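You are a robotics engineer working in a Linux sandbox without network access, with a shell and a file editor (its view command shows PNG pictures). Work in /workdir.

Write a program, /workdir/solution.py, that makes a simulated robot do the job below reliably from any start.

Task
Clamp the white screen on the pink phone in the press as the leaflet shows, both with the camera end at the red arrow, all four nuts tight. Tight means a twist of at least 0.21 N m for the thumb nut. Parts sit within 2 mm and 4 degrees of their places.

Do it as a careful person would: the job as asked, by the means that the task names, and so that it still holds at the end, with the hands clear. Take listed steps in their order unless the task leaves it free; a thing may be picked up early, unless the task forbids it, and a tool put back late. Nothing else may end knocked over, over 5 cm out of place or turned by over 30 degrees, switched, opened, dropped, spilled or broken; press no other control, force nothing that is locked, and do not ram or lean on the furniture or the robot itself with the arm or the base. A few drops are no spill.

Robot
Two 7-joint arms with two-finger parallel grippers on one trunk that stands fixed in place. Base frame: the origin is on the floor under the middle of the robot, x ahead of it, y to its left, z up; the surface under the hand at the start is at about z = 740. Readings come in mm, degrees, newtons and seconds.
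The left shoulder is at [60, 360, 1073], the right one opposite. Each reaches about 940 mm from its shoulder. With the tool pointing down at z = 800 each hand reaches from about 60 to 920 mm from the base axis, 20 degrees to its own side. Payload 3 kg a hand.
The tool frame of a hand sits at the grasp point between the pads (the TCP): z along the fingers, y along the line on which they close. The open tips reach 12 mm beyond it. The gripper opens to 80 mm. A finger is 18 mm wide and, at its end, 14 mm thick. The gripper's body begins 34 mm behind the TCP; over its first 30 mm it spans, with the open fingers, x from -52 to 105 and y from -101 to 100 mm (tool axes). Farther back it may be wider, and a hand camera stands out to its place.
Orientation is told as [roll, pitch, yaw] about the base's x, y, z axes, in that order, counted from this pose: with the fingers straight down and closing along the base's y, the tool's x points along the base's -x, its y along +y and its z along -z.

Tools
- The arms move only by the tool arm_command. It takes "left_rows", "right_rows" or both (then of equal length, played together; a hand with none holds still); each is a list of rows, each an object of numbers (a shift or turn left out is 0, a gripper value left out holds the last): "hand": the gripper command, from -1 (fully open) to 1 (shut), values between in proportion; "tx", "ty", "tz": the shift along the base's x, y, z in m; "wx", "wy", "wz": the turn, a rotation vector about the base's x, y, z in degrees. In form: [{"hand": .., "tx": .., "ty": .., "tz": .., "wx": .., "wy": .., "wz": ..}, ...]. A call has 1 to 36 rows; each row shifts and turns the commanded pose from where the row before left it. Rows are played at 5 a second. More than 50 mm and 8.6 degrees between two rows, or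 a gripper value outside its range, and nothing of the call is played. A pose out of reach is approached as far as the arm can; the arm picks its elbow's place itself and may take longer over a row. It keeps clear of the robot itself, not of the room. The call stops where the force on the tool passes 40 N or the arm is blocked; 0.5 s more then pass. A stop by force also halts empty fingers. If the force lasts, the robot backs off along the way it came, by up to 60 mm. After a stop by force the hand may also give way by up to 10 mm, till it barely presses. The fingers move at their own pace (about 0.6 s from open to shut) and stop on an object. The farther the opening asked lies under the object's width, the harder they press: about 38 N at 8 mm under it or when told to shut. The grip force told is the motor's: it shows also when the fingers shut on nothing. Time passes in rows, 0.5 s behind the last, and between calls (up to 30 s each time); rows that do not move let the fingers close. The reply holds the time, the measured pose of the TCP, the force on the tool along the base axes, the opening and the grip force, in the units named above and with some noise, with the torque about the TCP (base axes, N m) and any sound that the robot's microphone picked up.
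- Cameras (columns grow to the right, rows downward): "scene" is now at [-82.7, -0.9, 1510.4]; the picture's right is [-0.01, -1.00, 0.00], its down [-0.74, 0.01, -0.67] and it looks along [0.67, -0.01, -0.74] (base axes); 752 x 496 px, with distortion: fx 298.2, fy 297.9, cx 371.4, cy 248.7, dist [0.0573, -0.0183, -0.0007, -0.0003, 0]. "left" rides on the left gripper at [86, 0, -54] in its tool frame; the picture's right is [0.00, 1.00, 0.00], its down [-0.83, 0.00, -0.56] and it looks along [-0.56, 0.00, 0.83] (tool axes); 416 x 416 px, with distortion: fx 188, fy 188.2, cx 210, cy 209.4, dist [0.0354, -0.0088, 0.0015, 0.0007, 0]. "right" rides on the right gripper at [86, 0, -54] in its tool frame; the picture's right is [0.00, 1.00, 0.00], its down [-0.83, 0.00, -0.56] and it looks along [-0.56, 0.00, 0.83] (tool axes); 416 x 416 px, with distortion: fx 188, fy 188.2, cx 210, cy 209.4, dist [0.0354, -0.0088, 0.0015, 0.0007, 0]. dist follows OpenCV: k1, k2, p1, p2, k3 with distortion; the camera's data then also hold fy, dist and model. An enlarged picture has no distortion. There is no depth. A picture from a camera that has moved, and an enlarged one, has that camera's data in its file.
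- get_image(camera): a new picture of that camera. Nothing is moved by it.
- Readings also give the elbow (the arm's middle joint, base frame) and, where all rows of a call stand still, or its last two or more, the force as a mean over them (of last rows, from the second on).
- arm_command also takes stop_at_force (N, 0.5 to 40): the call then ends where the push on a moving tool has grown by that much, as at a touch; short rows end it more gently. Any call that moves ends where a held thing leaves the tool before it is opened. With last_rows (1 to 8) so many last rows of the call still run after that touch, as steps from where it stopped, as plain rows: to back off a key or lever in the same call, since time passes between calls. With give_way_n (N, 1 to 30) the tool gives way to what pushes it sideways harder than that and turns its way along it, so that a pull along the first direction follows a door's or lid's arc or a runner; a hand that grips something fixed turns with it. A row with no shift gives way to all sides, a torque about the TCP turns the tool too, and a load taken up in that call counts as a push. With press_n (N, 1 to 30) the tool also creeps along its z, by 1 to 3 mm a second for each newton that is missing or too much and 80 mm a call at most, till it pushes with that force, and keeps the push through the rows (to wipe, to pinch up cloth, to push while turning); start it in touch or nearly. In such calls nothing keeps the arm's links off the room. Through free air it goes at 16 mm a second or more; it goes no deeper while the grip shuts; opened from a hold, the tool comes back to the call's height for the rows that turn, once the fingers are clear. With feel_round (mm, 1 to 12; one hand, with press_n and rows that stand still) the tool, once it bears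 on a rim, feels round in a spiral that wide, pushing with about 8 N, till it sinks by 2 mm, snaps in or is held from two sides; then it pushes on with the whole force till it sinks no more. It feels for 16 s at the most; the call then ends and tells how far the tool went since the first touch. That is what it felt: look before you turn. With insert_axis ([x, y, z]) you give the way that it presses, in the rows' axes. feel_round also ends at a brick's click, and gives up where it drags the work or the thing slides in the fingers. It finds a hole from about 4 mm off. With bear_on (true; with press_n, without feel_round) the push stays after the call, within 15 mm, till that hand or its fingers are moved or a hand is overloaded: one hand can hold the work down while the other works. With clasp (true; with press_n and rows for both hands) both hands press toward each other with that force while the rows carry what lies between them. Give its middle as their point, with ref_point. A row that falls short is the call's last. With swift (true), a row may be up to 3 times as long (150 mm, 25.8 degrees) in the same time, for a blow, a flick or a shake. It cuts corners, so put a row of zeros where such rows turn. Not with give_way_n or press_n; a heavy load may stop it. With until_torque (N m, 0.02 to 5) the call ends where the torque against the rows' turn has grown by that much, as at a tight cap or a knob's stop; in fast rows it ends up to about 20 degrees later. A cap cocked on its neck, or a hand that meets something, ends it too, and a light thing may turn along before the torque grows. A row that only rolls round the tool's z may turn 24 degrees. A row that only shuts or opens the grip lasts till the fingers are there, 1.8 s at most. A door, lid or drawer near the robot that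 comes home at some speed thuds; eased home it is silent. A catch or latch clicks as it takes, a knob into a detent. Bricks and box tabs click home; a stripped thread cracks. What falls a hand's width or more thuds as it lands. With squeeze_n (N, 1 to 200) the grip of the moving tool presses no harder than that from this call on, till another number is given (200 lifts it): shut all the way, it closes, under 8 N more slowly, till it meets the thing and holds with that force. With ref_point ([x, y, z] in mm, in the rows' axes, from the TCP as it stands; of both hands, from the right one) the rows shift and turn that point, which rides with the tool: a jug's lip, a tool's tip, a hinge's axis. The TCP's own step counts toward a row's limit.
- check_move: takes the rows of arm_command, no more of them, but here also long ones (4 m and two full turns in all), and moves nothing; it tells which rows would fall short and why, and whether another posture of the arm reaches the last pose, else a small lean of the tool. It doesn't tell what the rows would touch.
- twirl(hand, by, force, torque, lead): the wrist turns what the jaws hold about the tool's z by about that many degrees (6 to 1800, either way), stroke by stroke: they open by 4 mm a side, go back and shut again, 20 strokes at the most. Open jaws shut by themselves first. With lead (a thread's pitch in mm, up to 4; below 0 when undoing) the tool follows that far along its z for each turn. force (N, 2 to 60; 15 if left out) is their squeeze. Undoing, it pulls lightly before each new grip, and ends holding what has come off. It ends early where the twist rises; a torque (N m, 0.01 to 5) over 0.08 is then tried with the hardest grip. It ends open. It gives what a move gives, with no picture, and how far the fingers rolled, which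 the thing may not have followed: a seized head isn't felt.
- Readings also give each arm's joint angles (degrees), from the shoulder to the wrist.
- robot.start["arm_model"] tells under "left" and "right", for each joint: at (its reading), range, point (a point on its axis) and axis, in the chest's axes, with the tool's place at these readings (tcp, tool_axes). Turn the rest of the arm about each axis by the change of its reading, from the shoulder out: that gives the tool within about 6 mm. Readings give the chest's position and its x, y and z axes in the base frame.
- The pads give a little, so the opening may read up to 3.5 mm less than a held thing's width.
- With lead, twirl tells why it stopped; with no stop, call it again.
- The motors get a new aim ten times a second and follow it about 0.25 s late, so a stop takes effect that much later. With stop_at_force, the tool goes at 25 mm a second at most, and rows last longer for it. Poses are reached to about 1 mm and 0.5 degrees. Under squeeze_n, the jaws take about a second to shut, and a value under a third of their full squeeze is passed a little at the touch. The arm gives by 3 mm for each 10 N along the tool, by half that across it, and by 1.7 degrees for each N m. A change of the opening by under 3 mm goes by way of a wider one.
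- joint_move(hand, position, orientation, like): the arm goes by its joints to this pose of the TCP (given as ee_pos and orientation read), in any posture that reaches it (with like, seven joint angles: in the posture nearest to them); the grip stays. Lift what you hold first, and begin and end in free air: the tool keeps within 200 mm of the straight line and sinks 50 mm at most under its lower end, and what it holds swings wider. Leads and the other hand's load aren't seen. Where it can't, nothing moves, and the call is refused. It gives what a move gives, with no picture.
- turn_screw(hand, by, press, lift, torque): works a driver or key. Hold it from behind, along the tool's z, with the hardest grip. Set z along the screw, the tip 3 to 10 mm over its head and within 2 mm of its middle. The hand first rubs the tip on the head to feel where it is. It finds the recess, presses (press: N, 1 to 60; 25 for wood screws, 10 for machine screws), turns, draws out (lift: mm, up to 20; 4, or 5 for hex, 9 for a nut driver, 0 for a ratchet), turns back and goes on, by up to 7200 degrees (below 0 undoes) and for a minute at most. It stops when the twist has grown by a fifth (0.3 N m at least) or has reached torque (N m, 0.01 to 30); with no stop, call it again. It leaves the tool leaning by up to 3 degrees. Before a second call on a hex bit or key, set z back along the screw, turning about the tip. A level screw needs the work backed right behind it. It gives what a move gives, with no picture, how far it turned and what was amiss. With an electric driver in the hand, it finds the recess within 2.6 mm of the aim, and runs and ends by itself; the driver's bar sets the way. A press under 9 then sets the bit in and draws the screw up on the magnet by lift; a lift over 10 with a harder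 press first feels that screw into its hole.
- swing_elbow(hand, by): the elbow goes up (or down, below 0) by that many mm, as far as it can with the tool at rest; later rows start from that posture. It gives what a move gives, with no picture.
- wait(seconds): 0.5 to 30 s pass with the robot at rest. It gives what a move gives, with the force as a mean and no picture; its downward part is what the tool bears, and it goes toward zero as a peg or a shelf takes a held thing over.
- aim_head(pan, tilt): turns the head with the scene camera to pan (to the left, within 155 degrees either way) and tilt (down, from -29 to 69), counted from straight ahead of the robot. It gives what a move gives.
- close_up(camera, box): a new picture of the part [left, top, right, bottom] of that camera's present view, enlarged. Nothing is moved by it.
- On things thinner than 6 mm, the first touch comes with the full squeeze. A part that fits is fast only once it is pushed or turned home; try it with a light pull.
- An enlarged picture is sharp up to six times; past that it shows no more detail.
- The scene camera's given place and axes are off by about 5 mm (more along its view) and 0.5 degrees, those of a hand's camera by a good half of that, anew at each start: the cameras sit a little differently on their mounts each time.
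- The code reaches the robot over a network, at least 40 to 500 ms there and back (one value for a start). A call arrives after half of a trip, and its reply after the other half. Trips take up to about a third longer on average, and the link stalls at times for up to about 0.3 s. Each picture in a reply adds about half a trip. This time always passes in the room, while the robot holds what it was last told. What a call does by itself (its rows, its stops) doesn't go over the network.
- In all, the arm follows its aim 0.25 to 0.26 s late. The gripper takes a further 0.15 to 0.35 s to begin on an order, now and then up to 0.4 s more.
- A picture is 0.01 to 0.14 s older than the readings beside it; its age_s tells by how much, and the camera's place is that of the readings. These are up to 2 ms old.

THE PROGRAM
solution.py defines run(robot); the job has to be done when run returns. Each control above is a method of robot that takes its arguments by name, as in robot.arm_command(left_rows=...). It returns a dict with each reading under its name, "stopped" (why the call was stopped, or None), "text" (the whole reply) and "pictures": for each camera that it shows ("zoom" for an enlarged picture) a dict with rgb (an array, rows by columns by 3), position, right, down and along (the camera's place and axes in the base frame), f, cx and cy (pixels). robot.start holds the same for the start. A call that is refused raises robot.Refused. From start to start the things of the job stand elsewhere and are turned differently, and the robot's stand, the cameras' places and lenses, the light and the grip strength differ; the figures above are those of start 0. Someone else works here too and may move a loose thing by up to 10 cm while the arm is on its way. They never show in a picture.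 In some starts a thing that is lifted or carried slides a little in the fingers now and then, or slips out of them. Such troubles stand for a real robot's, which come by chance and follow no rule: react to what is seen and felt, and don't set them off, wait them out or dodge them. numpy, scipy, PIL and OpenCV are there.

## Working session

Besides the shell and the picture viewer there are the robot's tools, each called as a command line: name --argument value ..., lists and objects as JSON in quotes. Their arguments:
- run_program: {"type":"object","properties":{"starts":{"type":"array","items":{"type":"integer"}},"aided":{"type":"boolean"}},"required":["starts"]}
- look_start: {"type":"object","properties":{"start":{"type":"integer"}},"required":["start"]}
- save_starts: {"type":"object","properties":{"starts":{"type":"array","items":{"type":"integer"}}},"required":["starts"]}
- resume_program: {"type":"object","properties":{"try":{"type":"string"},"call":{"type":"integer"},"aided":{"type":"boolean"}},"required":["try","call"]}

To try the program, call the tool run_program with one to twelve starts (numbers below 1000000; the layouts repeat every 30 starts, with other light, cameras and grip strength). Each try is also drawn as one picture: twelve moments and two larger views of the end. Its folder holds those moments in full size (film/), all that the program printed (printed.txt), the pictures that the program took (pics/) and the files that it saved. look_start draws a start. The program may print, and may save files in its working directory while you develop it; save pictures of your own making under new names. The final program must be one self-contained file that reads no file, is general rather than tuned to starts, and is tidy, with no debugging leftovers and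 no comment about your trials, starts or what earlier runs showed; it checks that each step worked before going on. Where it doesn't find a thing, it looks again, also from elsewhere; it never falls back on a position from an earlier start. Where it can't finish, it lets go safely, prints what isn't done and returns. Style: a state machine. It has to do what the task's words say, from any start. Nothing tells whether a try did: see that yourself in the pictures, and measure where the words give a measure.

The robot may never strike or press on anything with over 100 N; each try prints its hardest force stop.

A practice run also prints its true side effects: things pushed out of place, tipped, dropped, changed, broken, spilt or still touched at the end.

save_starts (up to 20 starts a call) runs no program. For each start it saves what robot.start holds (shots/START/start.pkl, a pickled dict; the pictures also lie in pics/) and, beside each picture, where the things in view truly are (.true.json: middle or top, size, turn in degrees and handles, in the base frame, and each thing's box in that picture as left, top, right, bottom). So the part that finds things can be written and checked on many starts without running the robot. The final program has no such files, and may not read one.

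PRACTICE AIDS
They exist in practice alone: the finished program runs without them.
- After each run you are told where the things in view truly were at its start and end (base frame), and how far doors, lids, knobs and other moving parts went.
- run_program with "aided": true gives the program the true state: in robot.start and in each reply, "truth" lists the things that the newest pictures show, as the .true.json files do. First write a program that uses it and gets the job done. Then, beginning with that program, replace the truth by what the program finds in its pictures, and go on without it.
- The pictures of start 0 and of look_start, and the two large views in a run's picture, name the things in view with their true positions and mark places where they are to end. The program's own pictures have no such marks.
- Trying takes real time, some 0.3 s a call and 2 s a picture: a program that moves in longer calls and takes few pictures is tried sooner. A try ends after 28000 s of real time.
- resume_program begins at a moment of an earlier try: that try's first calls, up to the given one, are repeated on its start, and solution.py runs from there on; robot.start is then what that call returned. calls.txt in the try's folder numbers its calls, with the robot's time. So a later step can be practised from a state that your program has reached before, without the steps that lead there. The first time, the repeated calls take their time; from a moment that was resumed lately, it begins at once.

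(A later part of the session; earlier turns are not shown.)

```bash
cd /workdir/dev; cat p1_geometry.py
```

```text
"""Clamp the screen on the phone in the screen press, in the order of the leaflet.

Lengths are in mm, angles in degrees, forces in N; poses are in the robot's base frame
unless a name says otherwise.
"""
import copy
import dataclasses
import enum
import functools
import itertools
import math
from dataclasses import dataclass

import cv2
import numpy as np
from scipy.ndimage import map_coordinates, maximum_filter1d
from scipy.optimize import least_squares, linear_sum_assignment
from scipy.spatial import ConvexHull
from scipy.spatial.transform import Rotation


# --------------------------------------------------------------------------- geometry

X, Y, Z = np.eye(3)


def turn(rotation_vector):
    return cv2.Rodrigues(np.radians(np.array(rotation_vector, float)))[0]


def wrap(angle, period=360.0):
    return (angle + period / 2) % period - period / 2


def unit(vectors):
    return vectors / np.maximum(np.linalg.norm(vectors, axis=-1, keepdims=True), 1e-9)


def angle_between(a, b):
    return math.degrees(math.acos(max(-1.0, min(1.0, np.dot(a, b)))))


class Pose:
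    """A rigid placement. `pose * other` chains two poses or carries points."""

    def __init__(self, p=(0, 0, 0), R=None):
        self.p = np.array(p, float)
        self.R = np.eye(3) if R is None else np.array(R, float)

    @staticmethod
    def level(x, y, z, yaw):
        return Pose((x, y, z), turn(Z * yaw))

    def __mul__(self, other):
        if isinstance(other, Pose):
            return Pose(self * other.p, self.R @ other.R)
        return np.asarray(other, float) @ self.R.T + self.p

    def inverse(self):
        return Pose(-self.R.T @ self.p, self.R.T)

    def moved(self, shift=(0, 0, 0), rotation=(0, 0, 0)):
        """Shifted, and turned about its own origin, along the axes of the outer frame."""
        return Pose(self.p + shift, turn(rotation) @ self.R)

    def at_height(self, z):
        return Pose((self.p[0], self.p[1], z), self.R)

    def rotation_to(self, other):
        return Rotation.from_matrix(other.R @ self.R.T).as_rotvec(degrees=True)

    def gap_to(self, other):
        return float(np.linalg.norm(other.p[:2] - self.p[:2]))

    @property
    def yaw(self):
        return math.degrees(math.atan2(self.R[1, 0], self.R[0, 0]))

    @property
    def tilt(self):
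        return angle_between(self.R[:, 2], Z)


class Solid:
    """A convex body, given by its corners."""

    def __init__(self, corners):
        self.corners = np.array(corners, float)
        hull = ConvexHull(self.corners)
        self.planes = np.unique(hull.equations.round(6), axis=0)
        self.edges = []
        for i, neighbours in enumerate(hull.neighbors):
            for j in neighbours:
                one, other = hull.equations[i, :3], hull.equations[j, :3]
                if i < j and one @ other < 0.999:
                    a, b = np.intersect1d(hull.simplices[i], hull.simplices[j])
                    self.edges.append((self.corners[a], self.corners[b], one, other))

    def at(self, pose):
        placed = copy.copy(self)
        normals = self.planes[..., :3] @ pose.R.T
        placed.corners = pose * self.corners
        placed.planes = np.concatenate([normals, self.planes[..., 3:] - normals @ pose.p[:, None]], axis=-1)
        return placed

    def first_hit(self, eye, points, grown=0.0):
        """Where the ray from the eye (0) through each point (1) enters; inf if it misses."""
        start = self.planes[:, :3] @ eye + self.planes[:, 3] - grown
        rate = (points - eye) @ self.planes[:, :3].T
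        rate[np.abs(rate) < 1e-9] = 1e-9
        crossing = -start / rate
        enter = np.where(rate < 0, crossing, -np.inf).max(axis=1)
        leave = np.where(rate > 0, crossing, np.inf).min(axis=1)
        return np.where((enter < leave) & (leave > 0), enter, np.inf)


class Cluster:
    """Several solids, stacked so that their gaps to others can be worked out at once."""

    def __init__(self, solids):
        def stacked(arrays):
            most = max(len(array) for array in arrays)
            return np.array([np.resize(array, (most, array.shape[1])) for array in arrays])

        self.corners = stacked([solid.corners for solid in solids])
        self.planes = stacked([solid.planes for solid in solids])

    at = Solid.at

    def gaps_across_faces(self, other):
        heights = self.planes[..., :3].reshape(-1, 3) @ other.corners.transpose(1, 2, 0)
        return (heights.min(axis=0).reshape(*self.planes.shape[:2], -1) + self.planes[..., 3:]).max(axis=1)

    def clearance(self, other):
        """A lower bound of the gap between two clusters; below 0 if they may overlap."""
        return np.maximum(self.gaps_across_faces(other), other.gaps_across_faces(self).T).min()


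def prism(outline, low, high):
    return Solid([(x, y, z) for x, y in outline for z in (low, high)])


def rectangle(half_x, half_y, x=0.0, y=0.0):
    return [(x + sx * half_x, y + sy * half_y) for sx, sy in ((1, 1), (-1, 1), (-1, -1), (1, -1))]


def rounded_rectangle(half_x, half_y, radius):
    return rectangle(half_x, half_y - radius) + rectangle(half_x - radius, half_y)


def circle(radius, x=0.0, y=0.0, sides=12, phase=0.0):
    angles = np.radians(phase + np.arange(sides) * 360 / sides)
    return list(zip(x + radius * np.cos(angles), y + radius * np.sin(angles)))


def drawn(outline, z):
    """The edges of a figure on a face that looks up."""
    corners = [np.array([x, y, z], float) for x, y in outline]
    return [(a, b, Z, Z) for a, b in zip(corners, corners[1:] + corners[:1])]


class Shape:
    """A thing as convex solids, with sample points on the edges that a camera can find."""

    def __init__(self, solids, edges=None, spacing=2.0, yellow=False):
        self.solids, self.yellow = solids, yellow
        self.corners = np.vstack([solid.corners for solid in solids])
        self.low, self.high = self.corners.min(axis=0), self.corners.max(axis=0)
        self.middle = (self.low + self.high) / 2
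        self.radius = np.linalg.norm(self.high - self.low) / 2
        if edges is None:
            edges = [edge for solid in solids for edge in solid.edges]
        samples = []
        for a, b, one, other in edges:
            length = np.linalg.norm(b - a)
            count = max(1, int((length - 2) / spacing))
            for offset in (np.arange(count) - (count - 1) / 2) * spacing:
                samples.append(((a + b) / 2 + offset * unit(b - a), unit(b - a), one, other))
        self.points, self.tangents, self.face_a, self.face_b = np.array(samples).transpose(1, 0, 2)

    def at(self, pose):
        return [solid.at(pose) for solid in self.solids]


# --------------------------------------------------------------------------- the kit

ROUGH_TABLE_Z = 740.0
SIGNS = ((1, 1), (-1, 1), (-1, -1), (1, -1))

# The press: origin in the middle of its top face, x towards the red arrow.
PRESS_THICKNESS = 14.0
SOCKETS = [(64.0 * sx, 31.0 * sy) for sx, sy in SIGNS]
SOCKET_DEPTH = 5.0
STOP_TOP = 26.0
POSTS = [(30.0 * sx, 48.0 * sy) for sx, sy in SIGNS]
POST_HEIGHT = 55.0
ARROW = [(79.5, 12.0), (79.5, -12.0), (92.3, 0.0)]
PRESS_SLAB = prism(rounded_rectangle(95, 65, 6), -PRESS_THICKNESS, 0)
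POST_SOLIDS = [prism(circle(radius, x, y), 0, height) for x, y in POSTS
               for radius, height in ((5.5, 30), (4.0, POST_HEIGHT))]


def long_edges(solid):
    """The level edges of a slab, without its rounded corners."""
    return [edge for edge in solid.edges
            if abs(edge[0][2] - edge[1][2]) < 0.1 and np.linalg.norm(edge[0] - edge[1]) > 12]


def slab(half_width, thickness, radius, marks=()):
    body = prism(rounded_rectangle(62, half_width, radius), 0, thickness)
    return Shape([body], long_edges(body) + [e for mark in marks for e in drawn(mark, thickness)], 2.5)


def corner_stop():
    """A square foot with two walls, on its +x and +y sides, bevelled at the top."""
    profile = ((10, 5), (10, 31), (1, 31), (-1.5, 26), (-1.5, 5))
    wall = np.array([(x, y, z) for x, z in profile for y in (-10, 10)], float)
    foot = prism(rectangle(9.85, 9.85), 0.6, 5)
    return Shape([foot, Solid(wall), Solid(wall[:, [1, 0, 2]])], spacing=1.5, yellow=True)


def press_shape(empty_sockets, outline=True):
    edges = [edge for x, y in empty_sockets for edge in drawn(rectangle(10.25, 10.25, x, y), 0)]
    if outline:
        edges += [edge for edge in long_edges(PRESS_SLAB) if edge[0][2] == 0] + drawn(ARROW, 0)
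    return Shape([PRESS_SLAB] + POST_SOLIDS, edges)


# The parts: origin in the middle of the underside, x towards the camera end.
SHAPES = {
    "corner stop": corner_stop(),
    "black pad": slab(29, 5, 6),
    "phone": slab(29, 8, 7, [rectangle(33, 17.9, -12, -6.1), rectangle(16, 16.9, 40.6, -7.1)]),
    "screen": slab(29, 3, 7, [rectangle(48.8, 26, -1, 0)]),
    "red pad": slab(29, 5, 6),
    "pressure plate": slab(29, 10, 6),
    "clamp bar": slab(10, 10, 0.5, [circle(4.8, x) for x in (-48, 48)]),
    "thumb nut": Shape([prism(circle(13.8, phase=15), 5, 14), prism(circle(8, phase=15), 0, 5)], spacing=1.2, yellow=True),
}
LAYERS = ("black pad", "phone", "screen", "red pad", "pressure plate")
SMALL_PARTS = ("corner stop", "thumb nut")


def face(middle, ends, half_width, end_start):
    """Coloured fields of a top face: (colour, half length, half width, x and y of the middle)."""
    return [(middle, 20, 0.4 * half_width, 0, 0)] + [
        (ends, (60.5 - end_start) / 2, 0.7 * half_width, sign * (60.5 + end_start) / 2, 0) for sign in (1, -1)]


FACES = {
    "black pad": face("dark", "dark", 29, 52),
    "phone": face("dark", "pink", 29, 57.5),
    "screen": face("dark", "light", 29, 52),
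    "red pad": face("red", "red", 29, 52),
    "pressure plate": face("light", "light", 29, 52),
    "clamp bar": face("blue", "blue", 10, 54),
}

# The flat parts are laid out on risers, on thin boards.
BOARD_THICKNESS = 8.0
RISER_HEIGHT = 15.0
TRAY_HEIGHT = 72.0

# The leaflet: origin in the middle of its foot, leaning away along x.
LEAFLET_SIZE = (420.0, 300.0)
LEAFLET_LEAN = 30.0
LEAFLET_FOOT = 5.0
LEAFLET_ROWS = (7.9, 95.1, 182.3, 269.5)
LEAFLET_COLUMNS = (-200.6, -100.3, 0.0, 100.3, 200.6)


def on_leaflet(across, up):
    lean = math.radians(LEAFLET_LEAN)
    across, up = np.broadcast_arrays(across, up)
    return np.stack([up * math.sin(lean), across, LEAFLET_FOOT + up * math.cos(lean)], axis=-1).reshape(-1, 3)


LEAFLET_FACE = on_leaflet(np.array([[-0.5], [0.5]]) * LEAFLET_SIZE[0], np.array([0, LEAFLET_SIZE[1]]))
LEAFLET = Solid(np.vstack([LEAFLET_FACE, LEAFLET_FACE * (1, 1, 0)]))


# --------------------------------------------------------------------------- the gripper

TOOL_DOWN = np.diag([-1.0, 1.0, -1.0])
FINGER_TIP = 12.0
MOUNT = Pose((86, 0, -54), np.array([[0, 1, 0], [-0.8271, 0, -0.5621], [-0.5621, 0, 0.8271]]).T)
PALM = [
    Solid([(x, y, z) for z, half in ((-34, 19), (-100, 32)) for x, y in rectangle(half, 102)]),
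    prism(rectangle(13, 18, x=-40), -86, -44),
    prism(circle(90), -310, -100),
]
CAMERA_BODY = prism(rectangle(19, 15, x=87), -90, -36)


@functools.cache
def fingers(opening):
    """Both fingers in the tool's frame, each as its pad and its shank."""
    solids = []
    for side in (1, -1):
        def ring(z, half_x, inner, outer):
            return [(x, side * (opening / 2 + y), z) for x in (-half_x, half_x) for y in (inner, outer)]
        solids.append(Solid(ring(FINGER_TIP, 9, 0, 14) + ring(-7, 9, 0, 15)))
        solids.append(Solid(ring(-7, 9, 6, 15) + ring(-26, 11, 10, 27) + ring(-34, 11, 10, 27)))
    return solids


@functools.cache
def gripper(opening):
    return Cluster(fingers(opening) + PALM + [CAMERA_BODY])
```

```bash
cd /workdir/dev; sed -n 1,420p p4_job.py
```

```text
# --------------------------------------------------------------------------- the bench

@dataclass(eq=False)
class Seat:
    """Where a part belongs, in the frame of the press, and the height of the rim it goes in by."""
    name: str
    pose: Pose
    rim: float


def leaflet_steps():
    """The seats of each step of the leaflet, in order."""
    steps = [[Seat("corner stop", Pose.level(x, y, -SOCKET_DEPTH, 90 * i), 0.0) for i, (x, y) in enumerate(SOCKETS)]]
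    z = 0.0
    for name in LAYERS:
        steps.append([Seat(name, Pose((0, 0, z)), STOP_TOP)])
        z += SHAPES[name].high[2]
    steps.append([Seat("clamp bar", Pose.level(x, 0, z, 90), POST_HEIGHT) for x, y in POSTS if y > 0])
    z += SHAPES["clamp bar"].high[2]
    steps.append([Seat("thumb nut", Pose((x, y, z)), POST_HEIGHT) for x, y in POSTS])
    return steps


def likenesses(name):
    """The turns after which a part fits its seat just the same."""
    step = {"corner stop": 360, "phone": 360, "screen": 360, "thumb nut": 30}.get(name, 180)
    return [Pose.level(0, 0, 0, yaw) for yaw in range(0, 360, step)]


class Bench:
    """What is known of the things on the table."""

    def __init__(self):
        self.steps = leaflet_steps()
        self.press = None
        self.leaflet = None
        self.loose = []
        self.homes = []
        self.filled = {}

    @property
    def table_z(self):
        return self.press.p[2] - PRESS_THICKNESS

    @property
    def safe_z(self):
        """A height of the TCP at which whatever it holds passes over everything."""
        return (self.press.p[2] if self.press else ROUGH_TABLE_Z + PRESS_THICKNESS) + POST_HEIGHT + 54

    @property
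    def support_heights(self):
        return self.table_z + np.array([RISER_HEIGHT, 0, BOARD_THICKNESS])

    def open_seats(self):
        """The empty seats of the first step that is not done."""
        empty = ([seat for seat in step if seat not in self.filled] for step in self.steps)
        return next((seats for seats in empty if seats), [])

    def empty_sockets(self):
        return [socket for socket, seat in zip(SOCKETS, self.steps[0]) if seat not in self.filled]

    def missing(self, name):
        return sum(seat.name == name and seat not in self.filled for step in self.steps for seat in step)

    def unknown(self, name):
        """How many parts of this name are neither fitted nor known to lie somewhere."""
        return max(0, self.missing(name) - sum(part.name == name for part in self.loose))

    def fitted(self):
        return [Part(seat.name, self.press * pose) for seat, pose in self.filled.items()]

    def solids(self, without=None):
        """The posts and the parts."""
        parts = [part for part in self.fitted() + self.loose if part is not without]
        return [post.at(self.press) for post in POST_SOLIDS] + [s for part in parts for s in part.shape.at(part.pose)]

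    def tray(self):
        """Room that is left to the tray, beyond the board that holds the bars."""
        homes = [home for home in self.homes if home.name in ("red pad", "pressure plate", "clamp bar")]
        if not homes:
            return []
        pose = homes[0].pose.at_height(self.table_z)
        outward = -np.sign((pose.inverse() * self.press.p)[0])
        return [prism(rectangle(150, 450, x=outward * 240), 0, TRAY_HEIGHT).at(pose)]

    def walls(self, without=None):
        """What the gripper has to keep well away from."""
        parts = [part for part in self.fitted() if part.name not in LAYERS]
        parts += [part for part in self.loose if part is not without]
        return ([post.at(self.press) for post in POST_SOLIDS] + [LEAFLET.at(self.leaflet)] + self.tray()
                + [solid for part in parts for solid in part.shape.at(part.pose)])

    def floors(self):
        """What the fingertips may all but touch, beginning with the table."""
        boards = [prism(rectangle(75, home.shape.high[1] + 22), 0, BOARD_THICKNESS).at(home.pose.at_height(self.table_z))
                  for home in self.homes if home.name not in SMALL_PARTS]
        layers = [prism(rectangle(62, 60), 0, part.shape.high[2]).at(part.pose)
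                  for part in self.fitted() if part.name in LAYERS]
        table = prism(rectangle(2000, 2000), self.table_z - 500, self.table_z)
        return [table, PRESS_SLAB.at(self.press)] + boards + layers

    def may_hold_parts(self, place):
        """Whether a place is on the near side of the leaflet and not far from the press."""
        x, y, _ = self.leaflet.inverse() * place
        behind_leaflet = x > 0 and abs(y) < LEAFLET_SIZE[0] / 2 + 60
        return not behind_leaflet and np.linalg.norm((place - self.press.p)[:2]) < 480

    def after(self, plans):
        """The bench as it will be once these plans are carried out."""
        later = copy.copy(self)
        later.filled = {**self.filled, **{plan.seat: plan.seat.pose for plan in plans}}
        later.loose = [part for part in self.loose if all(part is not plan.part for plan in plans)]
        return later

    def seat_of(self, part):
        """The open seat that a part already sits in (a nut: whose post it is on), or None."""
        for seat, likeness in itertools.product(self.open_seats(), likenesses(part.name)):
            error = (self.press * seat.pose * likeness).inverse() * part.pose
            if part.name == "thumb nut":
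                seated = np.linalg.norm(error.p[:2]) < 3 and -3 < error.p[2] < 11 and error.tilt < 10
            else:
                seated = np.linalg.norm(error.p) < 2 and abs(error.yaw) < 4 and error.tilt < 3
            if seated and seat.name == part.name:
                return seat
        return None

    def rests(self, part, tilt=0):
        """Free poses with this tilt for putting a part down: where its like lay at first, or between those."""
        if part.name in SMALL_PARTS:
            others = Cluster(self.solids(without=part) + self.floors()[1:])
            homes = [home.pose.p for home in self.homes if home.name in SMALL_PARTS]
            spots = [(a + b) / 2 for a, b in itertools.combinations_with_replacement(homes, 2)]
            spots.sort(key=lambda spot: -Cluster(part.shape.at(Pose(spot))).clearance(others))
            places = []
            for spot in spots:
                if len(places) < 7 and all(np.linalg.norm(spot - place) > 45 for place in places):
                    places.append(spot)
            rotations = [rotation for rotation in RESTING_TURNS[part.name] if np.abs(rotation).max() == tilt]
            poses = [resting_pose(part.name, rotation, x, y, self.table_z, yaw)
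                     for x, y, _ in places for rotation in rotations for yaw in range(0, 360, 45)]
        else:
            poses = [home.pose * turned for home in self.homes for turned in (Pose(), HALF_TURN)
                     if home.name not in SMALL_PARTS and home.shape.high[1] == part.shape.high[1] and tilt == 0]
            others = Cluster(self.solids(without=part))
        return [pose for pose in poses if Cluster(part.shape.at(pose)).clearance(others) > 12]


# --------------------------------------------------------------------------- planning grips

@dataclass(frozen=True)
class Handle:
    """How a part is gripped.

    The pads close on its width, along one of the given directions in its own frame. The bite is how far
    the fingertips reach past its top; the first is the surest.
    """
    width: float
    directions: tuple
    bites: tuple
    pitches: tuple = (0, 10, -10, 20, -20)
    rolls: tuple = (0,)


HANDLES = {
    "corner stop": Handle(20.0, (0, 90, 180, 270), (14.0,), (0, 10, -10, 20, -20, 30, -30), (0, 10, -10)),
    "thumb nut": Handle(26.7, tuple(range(0, 360, 30)), (11.5, 9.0), (0, 7, -7, 14, -14, 21, -21, 28, -28)),
    "clamp bar": Handle(20.0, (90, 270), (9.5, 7.0), rolls=(0, 8, -8, 15, -15)),
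    **{name: Handle(58.0, (90, 270), (10.0, 8.0, 6.0, 4.4, 2.4)) for name in LAYERS},
}
FINGER_PLAY = 5.0

# A toppled part is taken with the tool leaning steeply one way, and set upright with it leaning the other.
TOPPLED_PITCHES = (0, 44, -44, 50, -50)
TOPPLED_OFFSETS = (0, 3.5, -3.5, 6.5, -6.5, 9.5, -9.5)
EASY_LEAN = 25.0
RELEASE_TILT = 16.0


def wide_opening(name):
    return HANDLES[name].width + 2 * FINGER_PLAY


def grips(name, pose):
    """The poses of the tool at which the fingers can shut on a part, each with what speaks against it."""
    handle, part = HANDLES[name], Part(name, pose)
    for direction in handle.directions:
        across = pose * Pose.level(0, 0, 0, direction)
        slope = math.degrees(math.asin(across.R[2, 0]))
        facing = tool_pose(*part.middle, across.yaw - 90)
        if abs(slope) > 35:
            continue
        if part.toppled:
            for pitch, aside, up in itertools.product(TOPPLED_PITCHES, TOPPLED_OFFSETS, TOPPLED_OFFSETS):
                if up > 0:
                    yield (abs(aside) + up + abs(slope)) / 5, facing * Pose((aside, 0, -up), turn(Y * pitch))
            continue
        rolls = handle.rolls + (-float(np.clip(slope, -16, 16)),) * (abs(slope) > 4)
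        for pitch, roll, bite in itertools.product(handle.pitches, rolls, handle.bites):
            tool = facing * Pose(-Z * part.shape.middle[2], turn(Y * pitch) @ turn(X * roll))
            least_bite = bite - abs(across.R[:, 0] @ tool.R[:, 2]) * handle.width / 2
            if least_bite > 2:
                yield (handle.bites[0] - least_bite) / 2, tool * Pose(Z * (bite - FINGER_TIP))


def as_held(name, loose):
    """A part's pose in the tool's frame once the pads have squared and centred it."""
    normal = max((loose.R @ turn(Z * direction) @ X for direction in HANDLES[name].directions), key=lambda n: n[1])
    squared = unit(normal * (1, 1, 0))
    if name in LAYERS:
        rotation = Z * (90 - math.degrees(math.atan2(squared[1], squared[0])))
    else:
        rotation = unit(np.cross(normal, Y)) * angle_between(normal, Y)
    top = SHAPES[name].high[2]
    pivot = loose * (0, 0, max(top / 2, top - 7))
    return twisted(loose, pivot, np.append(-pivot[1] * Y, rotation))


def overhang(name, held):
    """How far the fingertips stand out under a part that is held so."""
    tips = np.vstack([finger.corners for finger in fingers(round(wide_opening(name)))])
    return max(0.0, 0.3 - (held.inverse() * tips)[:, 2].min()) if name not in SMALL_PARTS else 0.0


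def tool_for(name, held, goal, slack=0.0):
    """The tool's pose that brings a held part as near to the goal as the fingertips allow.

    To spare the tool a steep lean, the part may be left tilted by up to the slack.
    """
    lean = yaw_and_lean(goal * held.inverse())[1]
    tilt = min(slack, np.linalg.norm(lean) - EASY_LEAN)
    if tilt > 0:
        tilted = Part(name, goal.moved(rotation=-tilt * unit(lean)))
        goal = tilted.pose.moved(Z * (Part(name, goal).heights.min() - tilted.heights.min()))
    return (goal * held.inverse()).moved(Z * overhang(name, held))


@dataclass
class Plan:
    """Which hand takes which part by which grip, for a seat or else to put it down for a better grip."""
    cost: float
    arm: Arm
    part: Part
    grip: Pose
    seat: Seat = None
    rest: Pose = None


class Planner:
    """Weighs the ways of moving one kind of part by reach and by the room round the gripper."""

    LEAST_ROOM = 1.5

    def __init__(self, bench, arms, name):
        self.bench, self.arms, self.name = bench, arms, name
        self.gripper = gripper(round(wide_opening(name)))
        self.floors = Cluster(bench.floors())
        self.walls = functools.cache(lambda part: Cluster(bench.walls(without=part)))
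        self.pickings = functools.cache(self.find_pickings)

    def arm_cost(self, arm, tool):
        """What speaks against this pose for the arm, whatever stands round it."""
        if not arm.reaches(tool):
            return math.inf
        failed = sum(tool.gap_to(pose) < 15 and np.linalg.norm(tool.rotation_to(pose)) < 8 for pose in arm.failed_poses)
        return (angle_between(tool.R[:, 2], -Z) / 10 + ((arm.wrist_angle(tool) + 45) / 130) ** 4 + 2 * failed
                + max(0.0, arm.stretch(tool) - 745) / 20 + max(0.0, -arm.side * tool.p[1] - 120) / 50)

    def room_cost(self, tool, part):
        """What speaks against this pose for the things that stand round the gripper."""
        hand = self.gripper.at(tool)
        below = hand.clearance(self.floors)
        beside = hand.clearance(self.walls(part)) if below > -0.5 else 0.0
        return max(0.0, 9 - beside) / 2 + max(0.0, 1.8 - below) if beside >= self.LEAST_ROOM else math.inf

    def pose_cost(self, arm, tool, part=None):
        return self.arm_cost(arm, tool) + self.room_cost(tool, part)

    def find_pickings(self, part, start):
        """The ways to take a part from a pose, cheapest first: cost, arm, grip and how it is then held."""
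        ways = []
        for doubt, tool in grips(self.name, start):
            arms = [arm for arm in self.arms if arm.reaches(tool)]
            if arms and (cost := doubt + self.room_cost(tool, part)) < math.inf:
                held = as_held(self.name, tool.inverse() * start)
                ways += [(cost + self.arm_cost(arm, tool) + 0.7 * arm.parked, arm, start.inverse() * tool, held)
                         for arm in arms]
        return sorted(ways, key=lambda way: way[0])

    def placing(self, arm, held, goals, part, slack=0.0, limit=math.inf):
        """The cheapest of the goals for a part that is held so: its cost and the goal, or None."""
        goals = [goal for goal in goals if angle_between(goal.R[2] @ held.R.T, -Z) < max(TOPPLED_PITCHES) + slack]
        tools = [tool_for(self.name, held, goal, slack) for goal in goals]
        best = (limit, None)
        for cost, i in sorted((self.arm_cost(arm, tool), i) for i, tool in enumerate(tools)):
            if cost < best[0] and (cost := cost + self.room_cost(tools[i], part)) < best[0]:
                best = (cost, goals[i])
        return best

    def seat_goals(self, seat):
        return [self.bench.press * seat.pose * likeness for likeness in likenesses(self.name)]

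    def transfer(self, part, start, goals, slack=0.0):
        """The cheapest way to take a part from one pose to any of the goals."""
        best = Plan(math.inf, None, part, None)
        for cost, arm, grip, held in self.pickings(part, start):
            if cost < best.cost:
                onward, goal = self.placing(arm, held, goals, part, slack, best.cost - cost)
                if goal:
                    best = Plan(cost + onward, arm, part, grip, rest=goal)
        return best

    def direct(self, parts, seats):
        """The first move of the cheapest way of sharing the parts out to the seats, or None.

        A move that the other ones would make harder comes before them.
        """
        table = [[dataclasses.replace(self.transfer(part, part.pose, self.seat_goals(seat)), seat=seat, rest=None)
                  for seat in seats] for part in parts]
        costs = np.minimum([[plan.cost for plan in row] for row in table], 100.0)
        plans = [table[i][j] for i, j in zip(*linear_sum_assignment(costs)) if table[i][j].cost < math.inf]

        def rank(plan):
            later = Planner(self.bench.after([other for other in plans if other is not plan]), self.arms, self.name)
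            cost_later = later.transfer(plan.part, plan.part.pose, self.seat_goals(plan.seat)).cost
            return plan.cost - 3 * max(0.0, min(cost_later, 100.0) - plan.cost)

        return min(plans, key=rank, default=None)

    def by_way_of(self, part, rests, goals, slack):
        """A move to one of the rests from which a second move leads on to one of the goals, or None."""
        firsts = [self.transfer(part, part.pose, [rest], RELEASE_TILT) for rest in rests]
        firsts = sorted((plan for plan in firsts if plan.cost < math.inf), key=lambda plan: plan.cost)
        both = (dataclasses.replace(plan, cost=plan.cost + self.transfer(part, plan.rest, goals, slack).cost)
                for plan in firsts)
        feasible = itertools.islice((plan for plan in both if plan.cost < math.inf), 12)
        return min(feasible, key=lambda plan: plan.cost, default=None)

    def best_plan(self, parts, seats):
        """The next move: to a seat, else to a rest from which the fewest further moves are needed; or None."""
        upright = [part for part in parts if not part.toppled]
        if upright and (plan := self.direct(upright, seats)):
            return plan
        seated = [goal for seat in seats for goal in self.seat_goals(seat)]
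        for tilt, part in itertools.product((0, 90, 180), parts):
            goals, slack = (self.bench.rests(part, tilt - 90), RELEASE_TILT) if tilt else (seated, 0.0)
            if plan := self.by_way_of(part, self.bench.rests(part, tilt), goals, slack):
                return plan
        return None


# --------------------------------------------------------------------------- the job

THREAD_PITCH = 1.25
NUT_LEAD_IN = 6.0
NUT_GRIP_HEIGHT = 14.5
CARRY_STEP = 25.0
STROKE = 280.0
SNUG_TORQUE = 0.13
TIGHT_TORQUE = 0.30


class State(enum.Enum):
    FIND_PRESS = enum.auto()
    CALIBRATE = enum.auto()
    FIND_LEAFLET = enum.auto()
    SURVEY = enum.auto()
    LOOK_NEARBY = enum.auto()
    SEARCH = enum.auto()
    CHOOSE = enum.auto()
    APPROACH = enum.auto()
    GRASP = enum.auto()
    CARRY = enum.auto()
    INSERT = enum.auto()
    PUT_DOWN = enum.auto()
    RETURN_TO_NUT = enum.auto()
    RUN_NUT_DOWN = enum.auto()
    CHECK_SEAT = enum.auto()
    TIGHTEN = enum.auto()
    RECOVER = enum.auto()
    FINISH = enum.auto()
    END = enum.auto()


class Job:
    """The state machine: each state is the method of its name, and returns the next state."""

    MOST_SETBACKS = 30
    MOST_SETBACKS_IN_A_ROW = 8
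    MOST_STATES = 500
    HANDLING = (State.APPROACH, State.GRASP, State.CARRY, State.INSERT, State.PUT_DOWN, State.CHECK_SEAT,
                State.RETURN_TO_NUT, State.RUN_NUT_DOWN)

    def __init__(self, robot):
        self.link = Link(robot)
        self.arms = [Arm(self.link, "left"), Arm(self.link, "right")]
        self.scene = SceneCamera(self.link)
        self.bench = Bench()
        self.plan = None
        self.held = None
        self.goal = None
        self.insertions = 0
        self.tight = set()
        self.ghosts = []
        self.setbacks = []
        self.failed_in = None

    def run(self):
        state = State.FIND_PRESS
        for count in itertools.count():
            if state is State.END:
                return
            try:
                state = getattr(self, state.name.lower())()
            except Setback as setback:
                print(f"Setback in {state.name}: {setback}")
                weight = 3 if state is State.SEARCH else 1
                self.setbacks += [len(self.bench.filled) + len(self.tight)] * weight
                self.failed_in = state
                state = State.END if state is State.FINISH else State.RECOVER
            if state is State.CHOOSE and count > self.MOST_STATES:
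```

```bash
cd /workdir/dev; sed -n 420,892p p4_job.py
```

```text
            if state is State.CHOOSE and count > self.MOST_STATES:
                state = State.FINISH

    # Looking over the bench

    def find_press(self):
        self.take_turn(None)
        ahead = Pose((620, -30, ROUGH_TABLE_Z + PRESS_THICKNESS))
        for view in self.scene.views_of(square_round(ahead, 280, 340)):
            self.bench.press = find_press(view, ahead.p, 380, SOCKETS)
            if self.bench.press:
                return State.CALIBRATE
        raise Setback("the press is not in sight")

    def calibrate(self):
        bench, poses = self.bench, [self.bench.press]
        for arm in reversed(self.arms):
            self.take_turn(arm)
            poses.append(calibrate_camera(arm, poses[-1]))
        if poses[1].gap_to(poses[2]) > 1.5 or abs(poses[1].p[2] - poses[2].p[2]) > 2:
            raise Setback("the two hands do not see the press at one place")
        self.scene.correct(poses[0], poses[2])
        bench.press = poses[2].at_height((poses[1].p[2] + poses[2].p[2]) / 2)
        return State.FIND_LEAFLET

    def find_leaflet(self):
        bench = self.bench
        self.take_turn(None)
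        for view in self.scene.views_of(bench.press.p + np.array([(80, 360, 0), (80, -360, 0), (330, 0, 270)])):
            bench.leaflet = find_leaflet(view, bench.press)
            if bench.leaflet:
                return State.SURVEY
        raise Setback("the leaflet is not in sight")

    def survey(self):
        """Finds the press and the loose parts with the scene camera."""
        bench = self.bench
        self.take_turn(None)
        for view in self.scene.views_of(square_round(Pose(bench.press.p - 75 * X), 250, 345)):
            press = find_press(view, bench.press.p, 200, bench.empty_sockets())
            if press:
                break
        else:
            raise Setback("the press is not in sight")
        if press.gap_to(bench.press) > 6 or abs(wrap(press.yaw - bench.press.yaw)) > 3:
            bench.press = press
        bench.loose = [part for part in bench.loose if is_in_place(view, part)]
        heights = bench.support_heights if bench.homes else bench.support_heights[:1]
        self.add_loose_parts(view, heights)
        if not bench.homes:
            bench.homes = [Part(part.name, part.pose) for part in bench.loose]
        return State.CHOOSE

    def add_loose_parts(self, view, heights):
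        """Looks for the parts that are neither fitted nor known."""
        bench = self.bench
        known = bench.fitted() + bench.loose
        slabs = [name for name in FACES if bench.unknown(name)]
        parts = []
        for z in heights if slabs else ():
            parts += find_slabs(view, (bench.press.p - 60 * X) * (1, 1, 0) + z * Z, 440, slabs, bench.may_hold_parts)
        if any(bench.unknown(name) for name in SMALL_PARTS):
            small = [part for part in known if part.name in SMALL_PARTS]
            parts += find_small_parts(view, bench.table_z, bench.may_hold_parts, small, fallen=bool(bench.homes))
        for part in sorted(parts, key=lambda part: -part.quality):
            others = bench.loose + [other for other in known + self.ghosts if other.name == part.name]
            if bench.unknown(part.name) and all(part.gap_to(other) > 18 for other in others):
                bench.loose.append(part)

    def look_nearby(self):
        """Looks for the part that was being moved round the place where it was last known."""
        part = self.plan.part
        if part in self.bench.loose:
            self.bench.loose.remove(part)
        if self.look_for(part.name, part.middle):
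            return State.CHOOSE
        self.ghosts.append(Part(part.name, part.pose))
        return State.SURVEY

    def search(self):
        """Looks for a missing part with the hands' cameras, over the press and all round it."""
        bench = self.bench
        name = bench.open_seats()[0].name
        for x, y in ((0, 0), (-170, 0), (-160, 200), (0, 200), (-160, -200), (0, -200), (-290, 90), (-290, -90)):
            if self.look_for(name, bench.press.p + (x, y, 0)):
                return State.CHOOSE
        self.ghosts.clear()
        raise Setback(f"no {name} is in sight")

    def look_for(self, name, place):
        """Looks at a place from two sides; tells whether a part of this name has turned up there."""
        bench = self.bench
        planner = Planner(bench, self.arms, name)
        sights = [(planner.pose_cost(arm, tool) + arm.parked + tool.gap_to(Pose(place)) / 30, arm, tool)
                  for arm, yaw, back in itertools.product(self.arms, range(0, 360, 30), (0, 60))
                  for tool in [arm.within_reach(tool_pose(place[0] - back, place[1], bench.table_z + 165, yaw))]]
        sights.sort(key=lambda sight: sight[0])
        _, arm, first = sights[0]
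        second = next(tool for _, other, tool in sights
                      if other is arm and np.linalg.norm(first.rotation_to(tool)) > 75)
        self.take_turn(arm)
        arm.set_opening(80)
        views = []
        for tool in (first, second):
            arm.travel(tool, tool.p[2])
            views.append(arm.look(square_round(Pose(place, tool.R).at_height(bench.table_z), 135, 150), bench.solids()))
        trace(f'look_for {name} {place.round()}')
        heights = [*bench.support_heights, bench.press.p[2], bench.press.p[2] + STOP_TOP]
        seats = [(bench.press * seat.pose).moved(Z * rise) for seat in bench.open_seats() for rise in (0, 8)]
        found = locate_part(views, name, place, heights, seats, bench.loose + bench.fitted(), bench.may_hold_parts)
        if found:
            trace('found ' + name, found.pose, found.quality)
            bench.loose.append(found)
        return found is not None

    def take_turn(self, arm):
        """Parks every arm but this one."""
        for other in self.arms:
            if other is not arm:
                other.park(self.bench.safe_z)

    def measure_press(self, arm, hidden_by=()):
        """Measures the press afresh from where the hand is; tells whether it was found."""
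        bench = self.bench
        shape = press_shape(bench.empty_sockets())
        view = arm.look(box_round(bench.press, shape, 10), bench.solids() + list(hidden_by))
        pose, quality = fit_pose([view], shape, bench.press, on_table(6, 2))
        trace('press', bench.press.inverse() * pose, quality)
        if quality > 0.55:
            bench.press = pose
        return quality > 0.55

    # Taking a part

    def choose(self):
        bench = self.bench
        seats = bench.open_seats()
        if not seats:
            return State.TIGHTEN
        parts = [part for part in bench.loose if part.name == seats[0].name]
        if not parts:
            return State.SEARCH
        for part in parts:
            if seat := bench.seat_of(part):
                bench.loose.remove(part)
                if part.name == "thumb nut":
                    self.plan = Plan(0.0, self.arm_for_nut(seat), part, None, seat)
                    return State.RETURN_TO_NUT
                bench.filled[seat] = seat.pose
                return State.CHOOSE
        self.plan = Planner(bench, self.arms, seats[0].name).best_plan(parts, seats)
        if not self.plan:
            raise Setback(f"no hand has room and reach to take the {seats[0].name} to its seat")
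        self.insertions = 0
        return State.APPROACH

    def approach(self):
        """Goes over the part, and measures it from there and from just above it."""
        bench, plan = self.bench, self.plan
        arm, part = plan.arm, plan.part
        self.take_turn(arm)
        arm.set_opening(wide_opening(part.name))
        arm.travel((part.pose * plan.grip).at_height(bench.safe_z), bench.safe_z)
        others = bench.solids(without=part)
        views = [arm.look(box_round(part.pose, part.shape, 22), others)]
        seen = measure_part(views, part, bench.support_heights, 10)
        trace('high ' + part.name, seen.pose, seen.quality)
        if seen.quality < 0.55:
            raise Setback(f"the {part.name} is not where it was")
        part.pose = seen.pose
        if part.name in ("phone", "screen") and camera_end_sign(views[0], part) < 0:
            part.pose = part.pose * HALF_TURN
            return State.CHOOSE
        tool = part.pose * plan.grip
        if Planner(bench, self.arms, part.name).pose_cost(arm, tool, part) == math.inf:
            return State.CHOOSE
        if arm.lower(tool.at_height(part.heights.max() + FINGER_TIP + 12)):
            raise Setback(f"the hand met something above the {part.name}")
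        views.append(arm.look(box_round(part.pose, part.shape, 6), others))
        seen = measure_part(views, part, bench.support_heights, 2)
        trace('low ' + part.name, seen.pose, seen.quality)
        if seen.quality < 0.55:
            raise Setback(f"the {part.name} is no longer where it was")
        part.pose = seen.pose
        return State.GRASP

    def grasp(self):
        bench, plan = self.bench, self.plan
        arm, part = plan.arm, plan.part
        tool = part.pose * plan.grip
        stopped = arm.lower(tool, guarded=60)
        if stopped and arm.pose.p[2] > tool.p[2] + 2:
            arm.failed_poses.append(tool)
            raise Setback(f"the fingers met something beside the {part.name}")
        if stopped or arm.reading("force")[2] > 2:
            arm.move(arm.pose.moved(0.8 * Z))
        if arm.shut() or not arm.grips(HANDLES[part.name].width):
            arm.failed_poses.append(tool)
            self.let_go()
            raise Setback(f"the fingers did not shut on the {part.name}")
        self.held = as_held(part.name, arm.pose.inverse() * part.pose)
        bench.loose.remove(part)
        arm.rise(bench.safe_z, step=10)
        self.check_hold()
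        return State.CARRY if plan.seat else State.PUT_DOWN

    def holds_part(self):
        return self.held is not None and self.plan.arm.grips(HANDLES[self.plan.part.name].width)

    def check_hold(self):
        if not self.holds_part():
            raise Setback(f"the {self.plan.part.name} is not in the fingers")

    def measure_held(self):
        """Measures how the part lies between the fingers; tells whether it was made out."""
        arm, part = self.plan.arm, self.plan.part
        self.check_hold()
        view = arm.look(box_round(arm.pose * self.held, part.shape, 10))
        pose, quality = measure_in_hand(view, part.shape, arm.pose, self.held)
        trace('held ' + part.name, self.held.inverse() * pose, quality)
        if quality > 0.5:
            self.held = pose
        return quality > 0.5

    # Fitting it

    def carry(self):
        """Brings the part over its seat, and measures both."""
        bench, plan = self.bench, self.plan
        arm, part = plan.arm, plan.part

        def best_goal():
            planner = Planner(bench, self.arms, part.name)
            return planner.placing(arm, self.held, planner.seat_goals(plan.seat), part)[1]

        goal = best_goal()
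        if goal:
            above = (goal * self.held.inverse()).at_height(bench.safe_z)
            for tool in (above, arm.within_reach(above.moved((-70, 0, 30))), above):
                arm.travel(tool, bench.safe_z, CARRY_STEP)
                if self.measure_held():
                    break
            else:
                raise Setback(f"the {part.name} cannot be made out between the fingers")
            if tool is not above:
                arm.travel(above, bench.safe_z, CARRY_STEP)
            if not self.measure_press(arm, part.shape.at(arm.pose * self.held)):
                raise Setback("the press is not where it was")
            goal = best_goal()
        self.goal = goal
        return State.INSERT if goal else State.PUT_DOWN

    def insert(self):
        bench, arm, seat = self.bench, self.plan.arm, self.plan.seat
        tool = self.goal * self.held.inverse()
        depth = seat.rim - seat.pose.p[2]
        spare = overhang(seat.name, self.held)

        def height():
            return (self.goal.inverse() * arm.pose * self.held).p[2]

        self.insertions += 1
        if not arm.lower(tool.moved(Z * (depth + 6)), guarded=15):
            arm.lower(tool.moved(Z * (depth + 3)))
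        trace('above', self.goal.inverse() * arm.pose * self.held)
        self.check_hold()
        if seat.name in SMALL_PARTS:
            arm.feel_into(8 if seat.name == "corner stop" else 5, 4)
        else:
            entered = max(depth - 5, spare)
            if arm.move(tool.moved(Z * entered), step=1.5, stop_at_force=5) and height() > entered + 1.5:
                arm.feel_into(8, 3)
            for _ in range(3):
                if spare + 1 < height() < entered + 3:
                    relief = np.clip(arm.reading("force"), -5, 5) * (0.15, 0.15, 0)
                    arm.move(arm.pose.moved(relief + Z * (spare - 1 - height())), step=3, stop_at_force=6)
        trace('seated', self.goal.inverse() * arm.pose * self.held)
        self.check_hold()
        if height() > (depth - NUT_LEAD_IN / 2 if seat.name == "thumb nut" else spare + 2.5):
            print(f"The {seat.name} did not go in; it is lifted and measured again.")
            arm.rise(bench.safe_z, step=6)
            return State.CARRY if self.insertions < 3 else State.PUT_DOWN
        self.plan.part.pose = arm.pose * self.held
        self.let_go()
        return State.RUN_NUT_DOWN if seat.name == "thumb nut" else State.CHECK_SEAT

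    def let_go(self):
        self.plan.arm.set_opening(wide_opening(self.plan.part.name))
        self.held = None

    def put_down(self):
        """Sets the held part down on a free place, for a new grip."""
        bench, plan = self.bench, self.plan
        arm, part = plan.arm, plan.part
        arm.rise(bench.safe_z)
        self.measure_held()
        planner = Planner(bench, self.arms, part.name)
        choices = [[plan.rest] if plan.rest else []] + [bench.rests(part, tilt) for tilt in (0, 90, 180)]
        rests = (planner.placing(arm, self.held, rests, part, RELEASE_TILT)[1] for rests in choices)
        rest = next((rest for rest in rests if rest), part.pose)
        tool = tool_for(part.name, self.held, rest, RELEASE_TILT)
        arm.travel(tool.at_height(bench.safe_z), bench.safe_z, CARRY_STEP)
        self.check_hold()
        if not arm.lower(tool.moved(3 * Z), guarded=40):
            arm.move(tool.moved(-(RISER_HEIGHT + 3) * Z), step=1.5, stop_at_force=3)
        self.check_hold()
        self.let_go()
        part.pose = rest
        bench.loose.append(part)
        arm.rise(bench.safe_z, step=10)
        return State.CHOOSE if plan.rest else State.SURVEY

    def check_seat(self):
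        bench, arm, seat = self.bench, self.plan.arm, self.plan.seat
        arm.rise(bench.safe_z, step=10)
        shape = SHAPES[seat.name]
        own = Cluster(shape.at(self.goal))
        others = [solid for solid in bench.solids() if Cluster([solid]).clearance(own) > -1]
        view = arm.look(box_round(self.goal, shape, 10), others)
        pose, quality = fit_pose([view], shape, self.goal, on_table(3, 4))
        error = self.goal.inverse() * pose
        trace('check ' + seat.name, error, quality)
        if quality < 0.55 or np.linalg.norm(error.p) > 2 or abs(error.yaw) > 4:
            raise Setback(f"the {seat.name} does not sit right")
        if seat.name in ("phone", "screen") and camera_end_sign(view, Part(seat.name, pose)) < 0:
            raise Setback(f"the camera end of the {seat.name} is not at the arrow")
        bench.filled[seat] = seat.pose
        return State.CHOOSE

    # The nuts

    def nut_tool(self, arm, seat, height):
        """The pose that puts the open fingers round a nut at this height above its seat."""
        place = self.bench.press * seat.pose.p + Z * (height + NUT_GRIP_HEIGHT)
        return tool_pose(*place, yaw_and_lean(arm.pose)[0])

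    def measure_nut(self, arm, seat, height):
        """How far a nut that is on its post stands above its seat, or None if it is not there."""
        shape = SHAPES["thumb nut"]
        pose = (self.bench.press * seat.pose).moved(Z * height)
        view = arm.look(box_round(pose, shape, 14))
        pose, quality = fit_pose([view], shape, pose, freedoms((0, 0, 7), (0, 0, 15)), freedoms((0.5, 0.5, 0)))
        error = (self.bench.press * seat.pose).inverse() * pose
        trace('nut', error, quality)
        return error.p[2] if quality > 0.5 and np.linalg.norm(error.p[:2]) < 3 else None

    def arm_for_nut(self, seat):
        tool = tool_pose(*(self.bench.press * seat.pose.p), 0)
        planner = Planner(self.bench, self.arms, "thumb nut")
        return min(self.arms, key=lambda arm: planner.arm_cost(arm, tool) + 1.5 * arm.parked)

    def reach_round_nut(self, arm, seat, height):
        """Brings the open fingers down round a nut that is on its post."""
        bench = self.bench
        self.take_turn(arm)
        arm.set_opening(wide_opening("thumb nut"))
        above = tool_pose(*(bench.press * seat.pose.p)[:2], bench.safe_z, 0)
        arm.travel(above, bench.safe_z)
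        if not self.measure_press(arm):
            raise Setback("the press is not where it was")
        if arm.lower(self.nut_tool(arm, seat, height), guarded=25):
            raise Setback("the fingers met something beside a nut")

    def return_to_nut(self):
        """Goes back to a nut that has turned up on its post."""
        plan = self.plan
        self.reach_round_nut(plan.arm, plan.seat, (plan.part.pose.p - self.bench.press * plan.seat.pose.p)[2])
        return State.RUN_NUT_DOWN

    def run_nut_down(self):
        """Spins the nut down its post, stroke by stroke, until it bears on the bar."""
        bench, arm, seat = self.bench, self.plan.arm, self.plan.seat
        height = (self.plan.part.pose.p - bench.press * seat.pose.p)[2]
        arm.move(self.nut_tool(arm, seat, height), step=2, stop_at_force=7)
        for _ in range(16):
            sinking = min(THREAD_PITCH * STROKE / 360, max(0.0, height))
            arm.wind_up(STROKE)
            arm.shut(squeeze=15)
            if not arm.grips(HANDLES["thumb nut"].width):
                break
            stopped = arm.screw(STROKE, arm.ROLL_STEP, sinking, until_torque=SNUG_TORQUE)
            arm.set_opening(wide_opening("thumb nut"))
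            height -= sinking
            if stopped:
                height = self.measure_nut(arm, seat, height)
                if height is None:
                    break
                if height < 3:
                    bench.filled[seat] = seat.pose
                    arm.rise(bench.safe_z)
                    return State.CHOOSE
                arm.move(self.nut_tool(arm, seat, height), step=2, stop_at_force=7)
        raise Setback("a nut does not run down its post")

    def tighten(self):
        """Tightens the next nut, going crosswise."""
        bench = self.bench
        seats = [bench.steps[-1][i] for i in (0, 2, 1, 3) if bench.steps[-1][i] not in self.tight]
        if not seats:
            return State.FINISH
        arm = self.arm_for_nut(seats[0])
        self.reach_round_nut(arm, seats[0], 0)
        if not any(self.tightening_stroke(arm) for _ in range(8)):
            raise Setback("a nut does not get tight")
        height = self.measure_nut(arm, seats[0], 0)
        if height is not None and height > 4:
            raise Setback("a nut is stuck above the bar")
        arm.rise(bench.safe_z)
        self.tight.add(seats[0])
        return State.TIGHTEN

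    def tightening_stroke(self, arm):
        """Takes up the slack and then turns in small steps; tells whether the twist has proved tight."""
        arm.wind_up(130)
        arm.shut()
        twists = []
        if arm.grips(HANDLES["thumb nut"].width) and arm.screw(90, 3, until_torque=SNUG_TORQUE):
            while len(twists) < 20 and sum(twist >= TIGHT_TORQUE for twist in twists) < 3:
                arm.screw(2, 2)
                twists.append(arm.reading("ft_torque")[2])
        trace(f'twists {twists}')
        arm.set_opening(wide_opening("thumb nut"))
        return sum(twist >= TIGHT_TORQUE for twist in twists) >= 3

    # Setbacks and the end

    def recover(self):
        bench = self.bench
        excess = max(len(self.setbacks) - self.MOST_SETBACKS,
                     self.setbacks.count(self.setbacks[-1]) - self.MOST_SETBACKS_IN_A_ROW)
        if self.holds_part() and excess <= 2:
            self.plan.seat = self.plan.rest = None
            return State.PUT_DOWN
        if excess > 0:
            return State.FINISH
        if self.held is not None:
            self.plan.part.pose = self.plan.arm.pose * self.held
        elif self.failed_in is State.APPROACH:
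            self.plan.arm.failed_poses.append(self.plan.part.pose * self.plan.grip)
        self.clear_hands()
        if not bench.leaflet:
            return State.FIND_PRESS
        return State.LOOK_NEARBY if self.failed_in in self.HANDLING else State.SURVEY

    def clear_hands(self):
        """Sets down whatever is still held, lets go and lifts the hands clear of the work."""
        if self.holds_part():
            arm = self.plan.arm
            arm.move(arm.pose.at_height(self.bench.table_z + FINGER_TIP), step=3, stop_at_force=4)
        self.held = None
        for arm in self.arms:
            if not arm.parked:
                if arm.reading("grasp_force") > 2:
                    arm.set_opening(arm.opening + 2 * FINGER_PLAY)
                arm.rise(self.bench.safe_z, step=10)

    def finish(self):
        bench = self.bench
        undone = [f"{bench.missing(name)} x {name} not fitted" for name in SHAPES if bench.missing(name)]
        if len(self.tight) < len(POSTS):
            undone.append(f"{len(POSTS) - len(self.tight)} x thumb nut not tight")
        print("Not done: " + ", ".join(undone) if undone else "The screen is clamped and all four nuts are tight.")
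        self.clear_hands()
        self.take_turn(None)
        return State.END


def trace(*a):
    pass


def run(robot):
    Job(robot).run()
```

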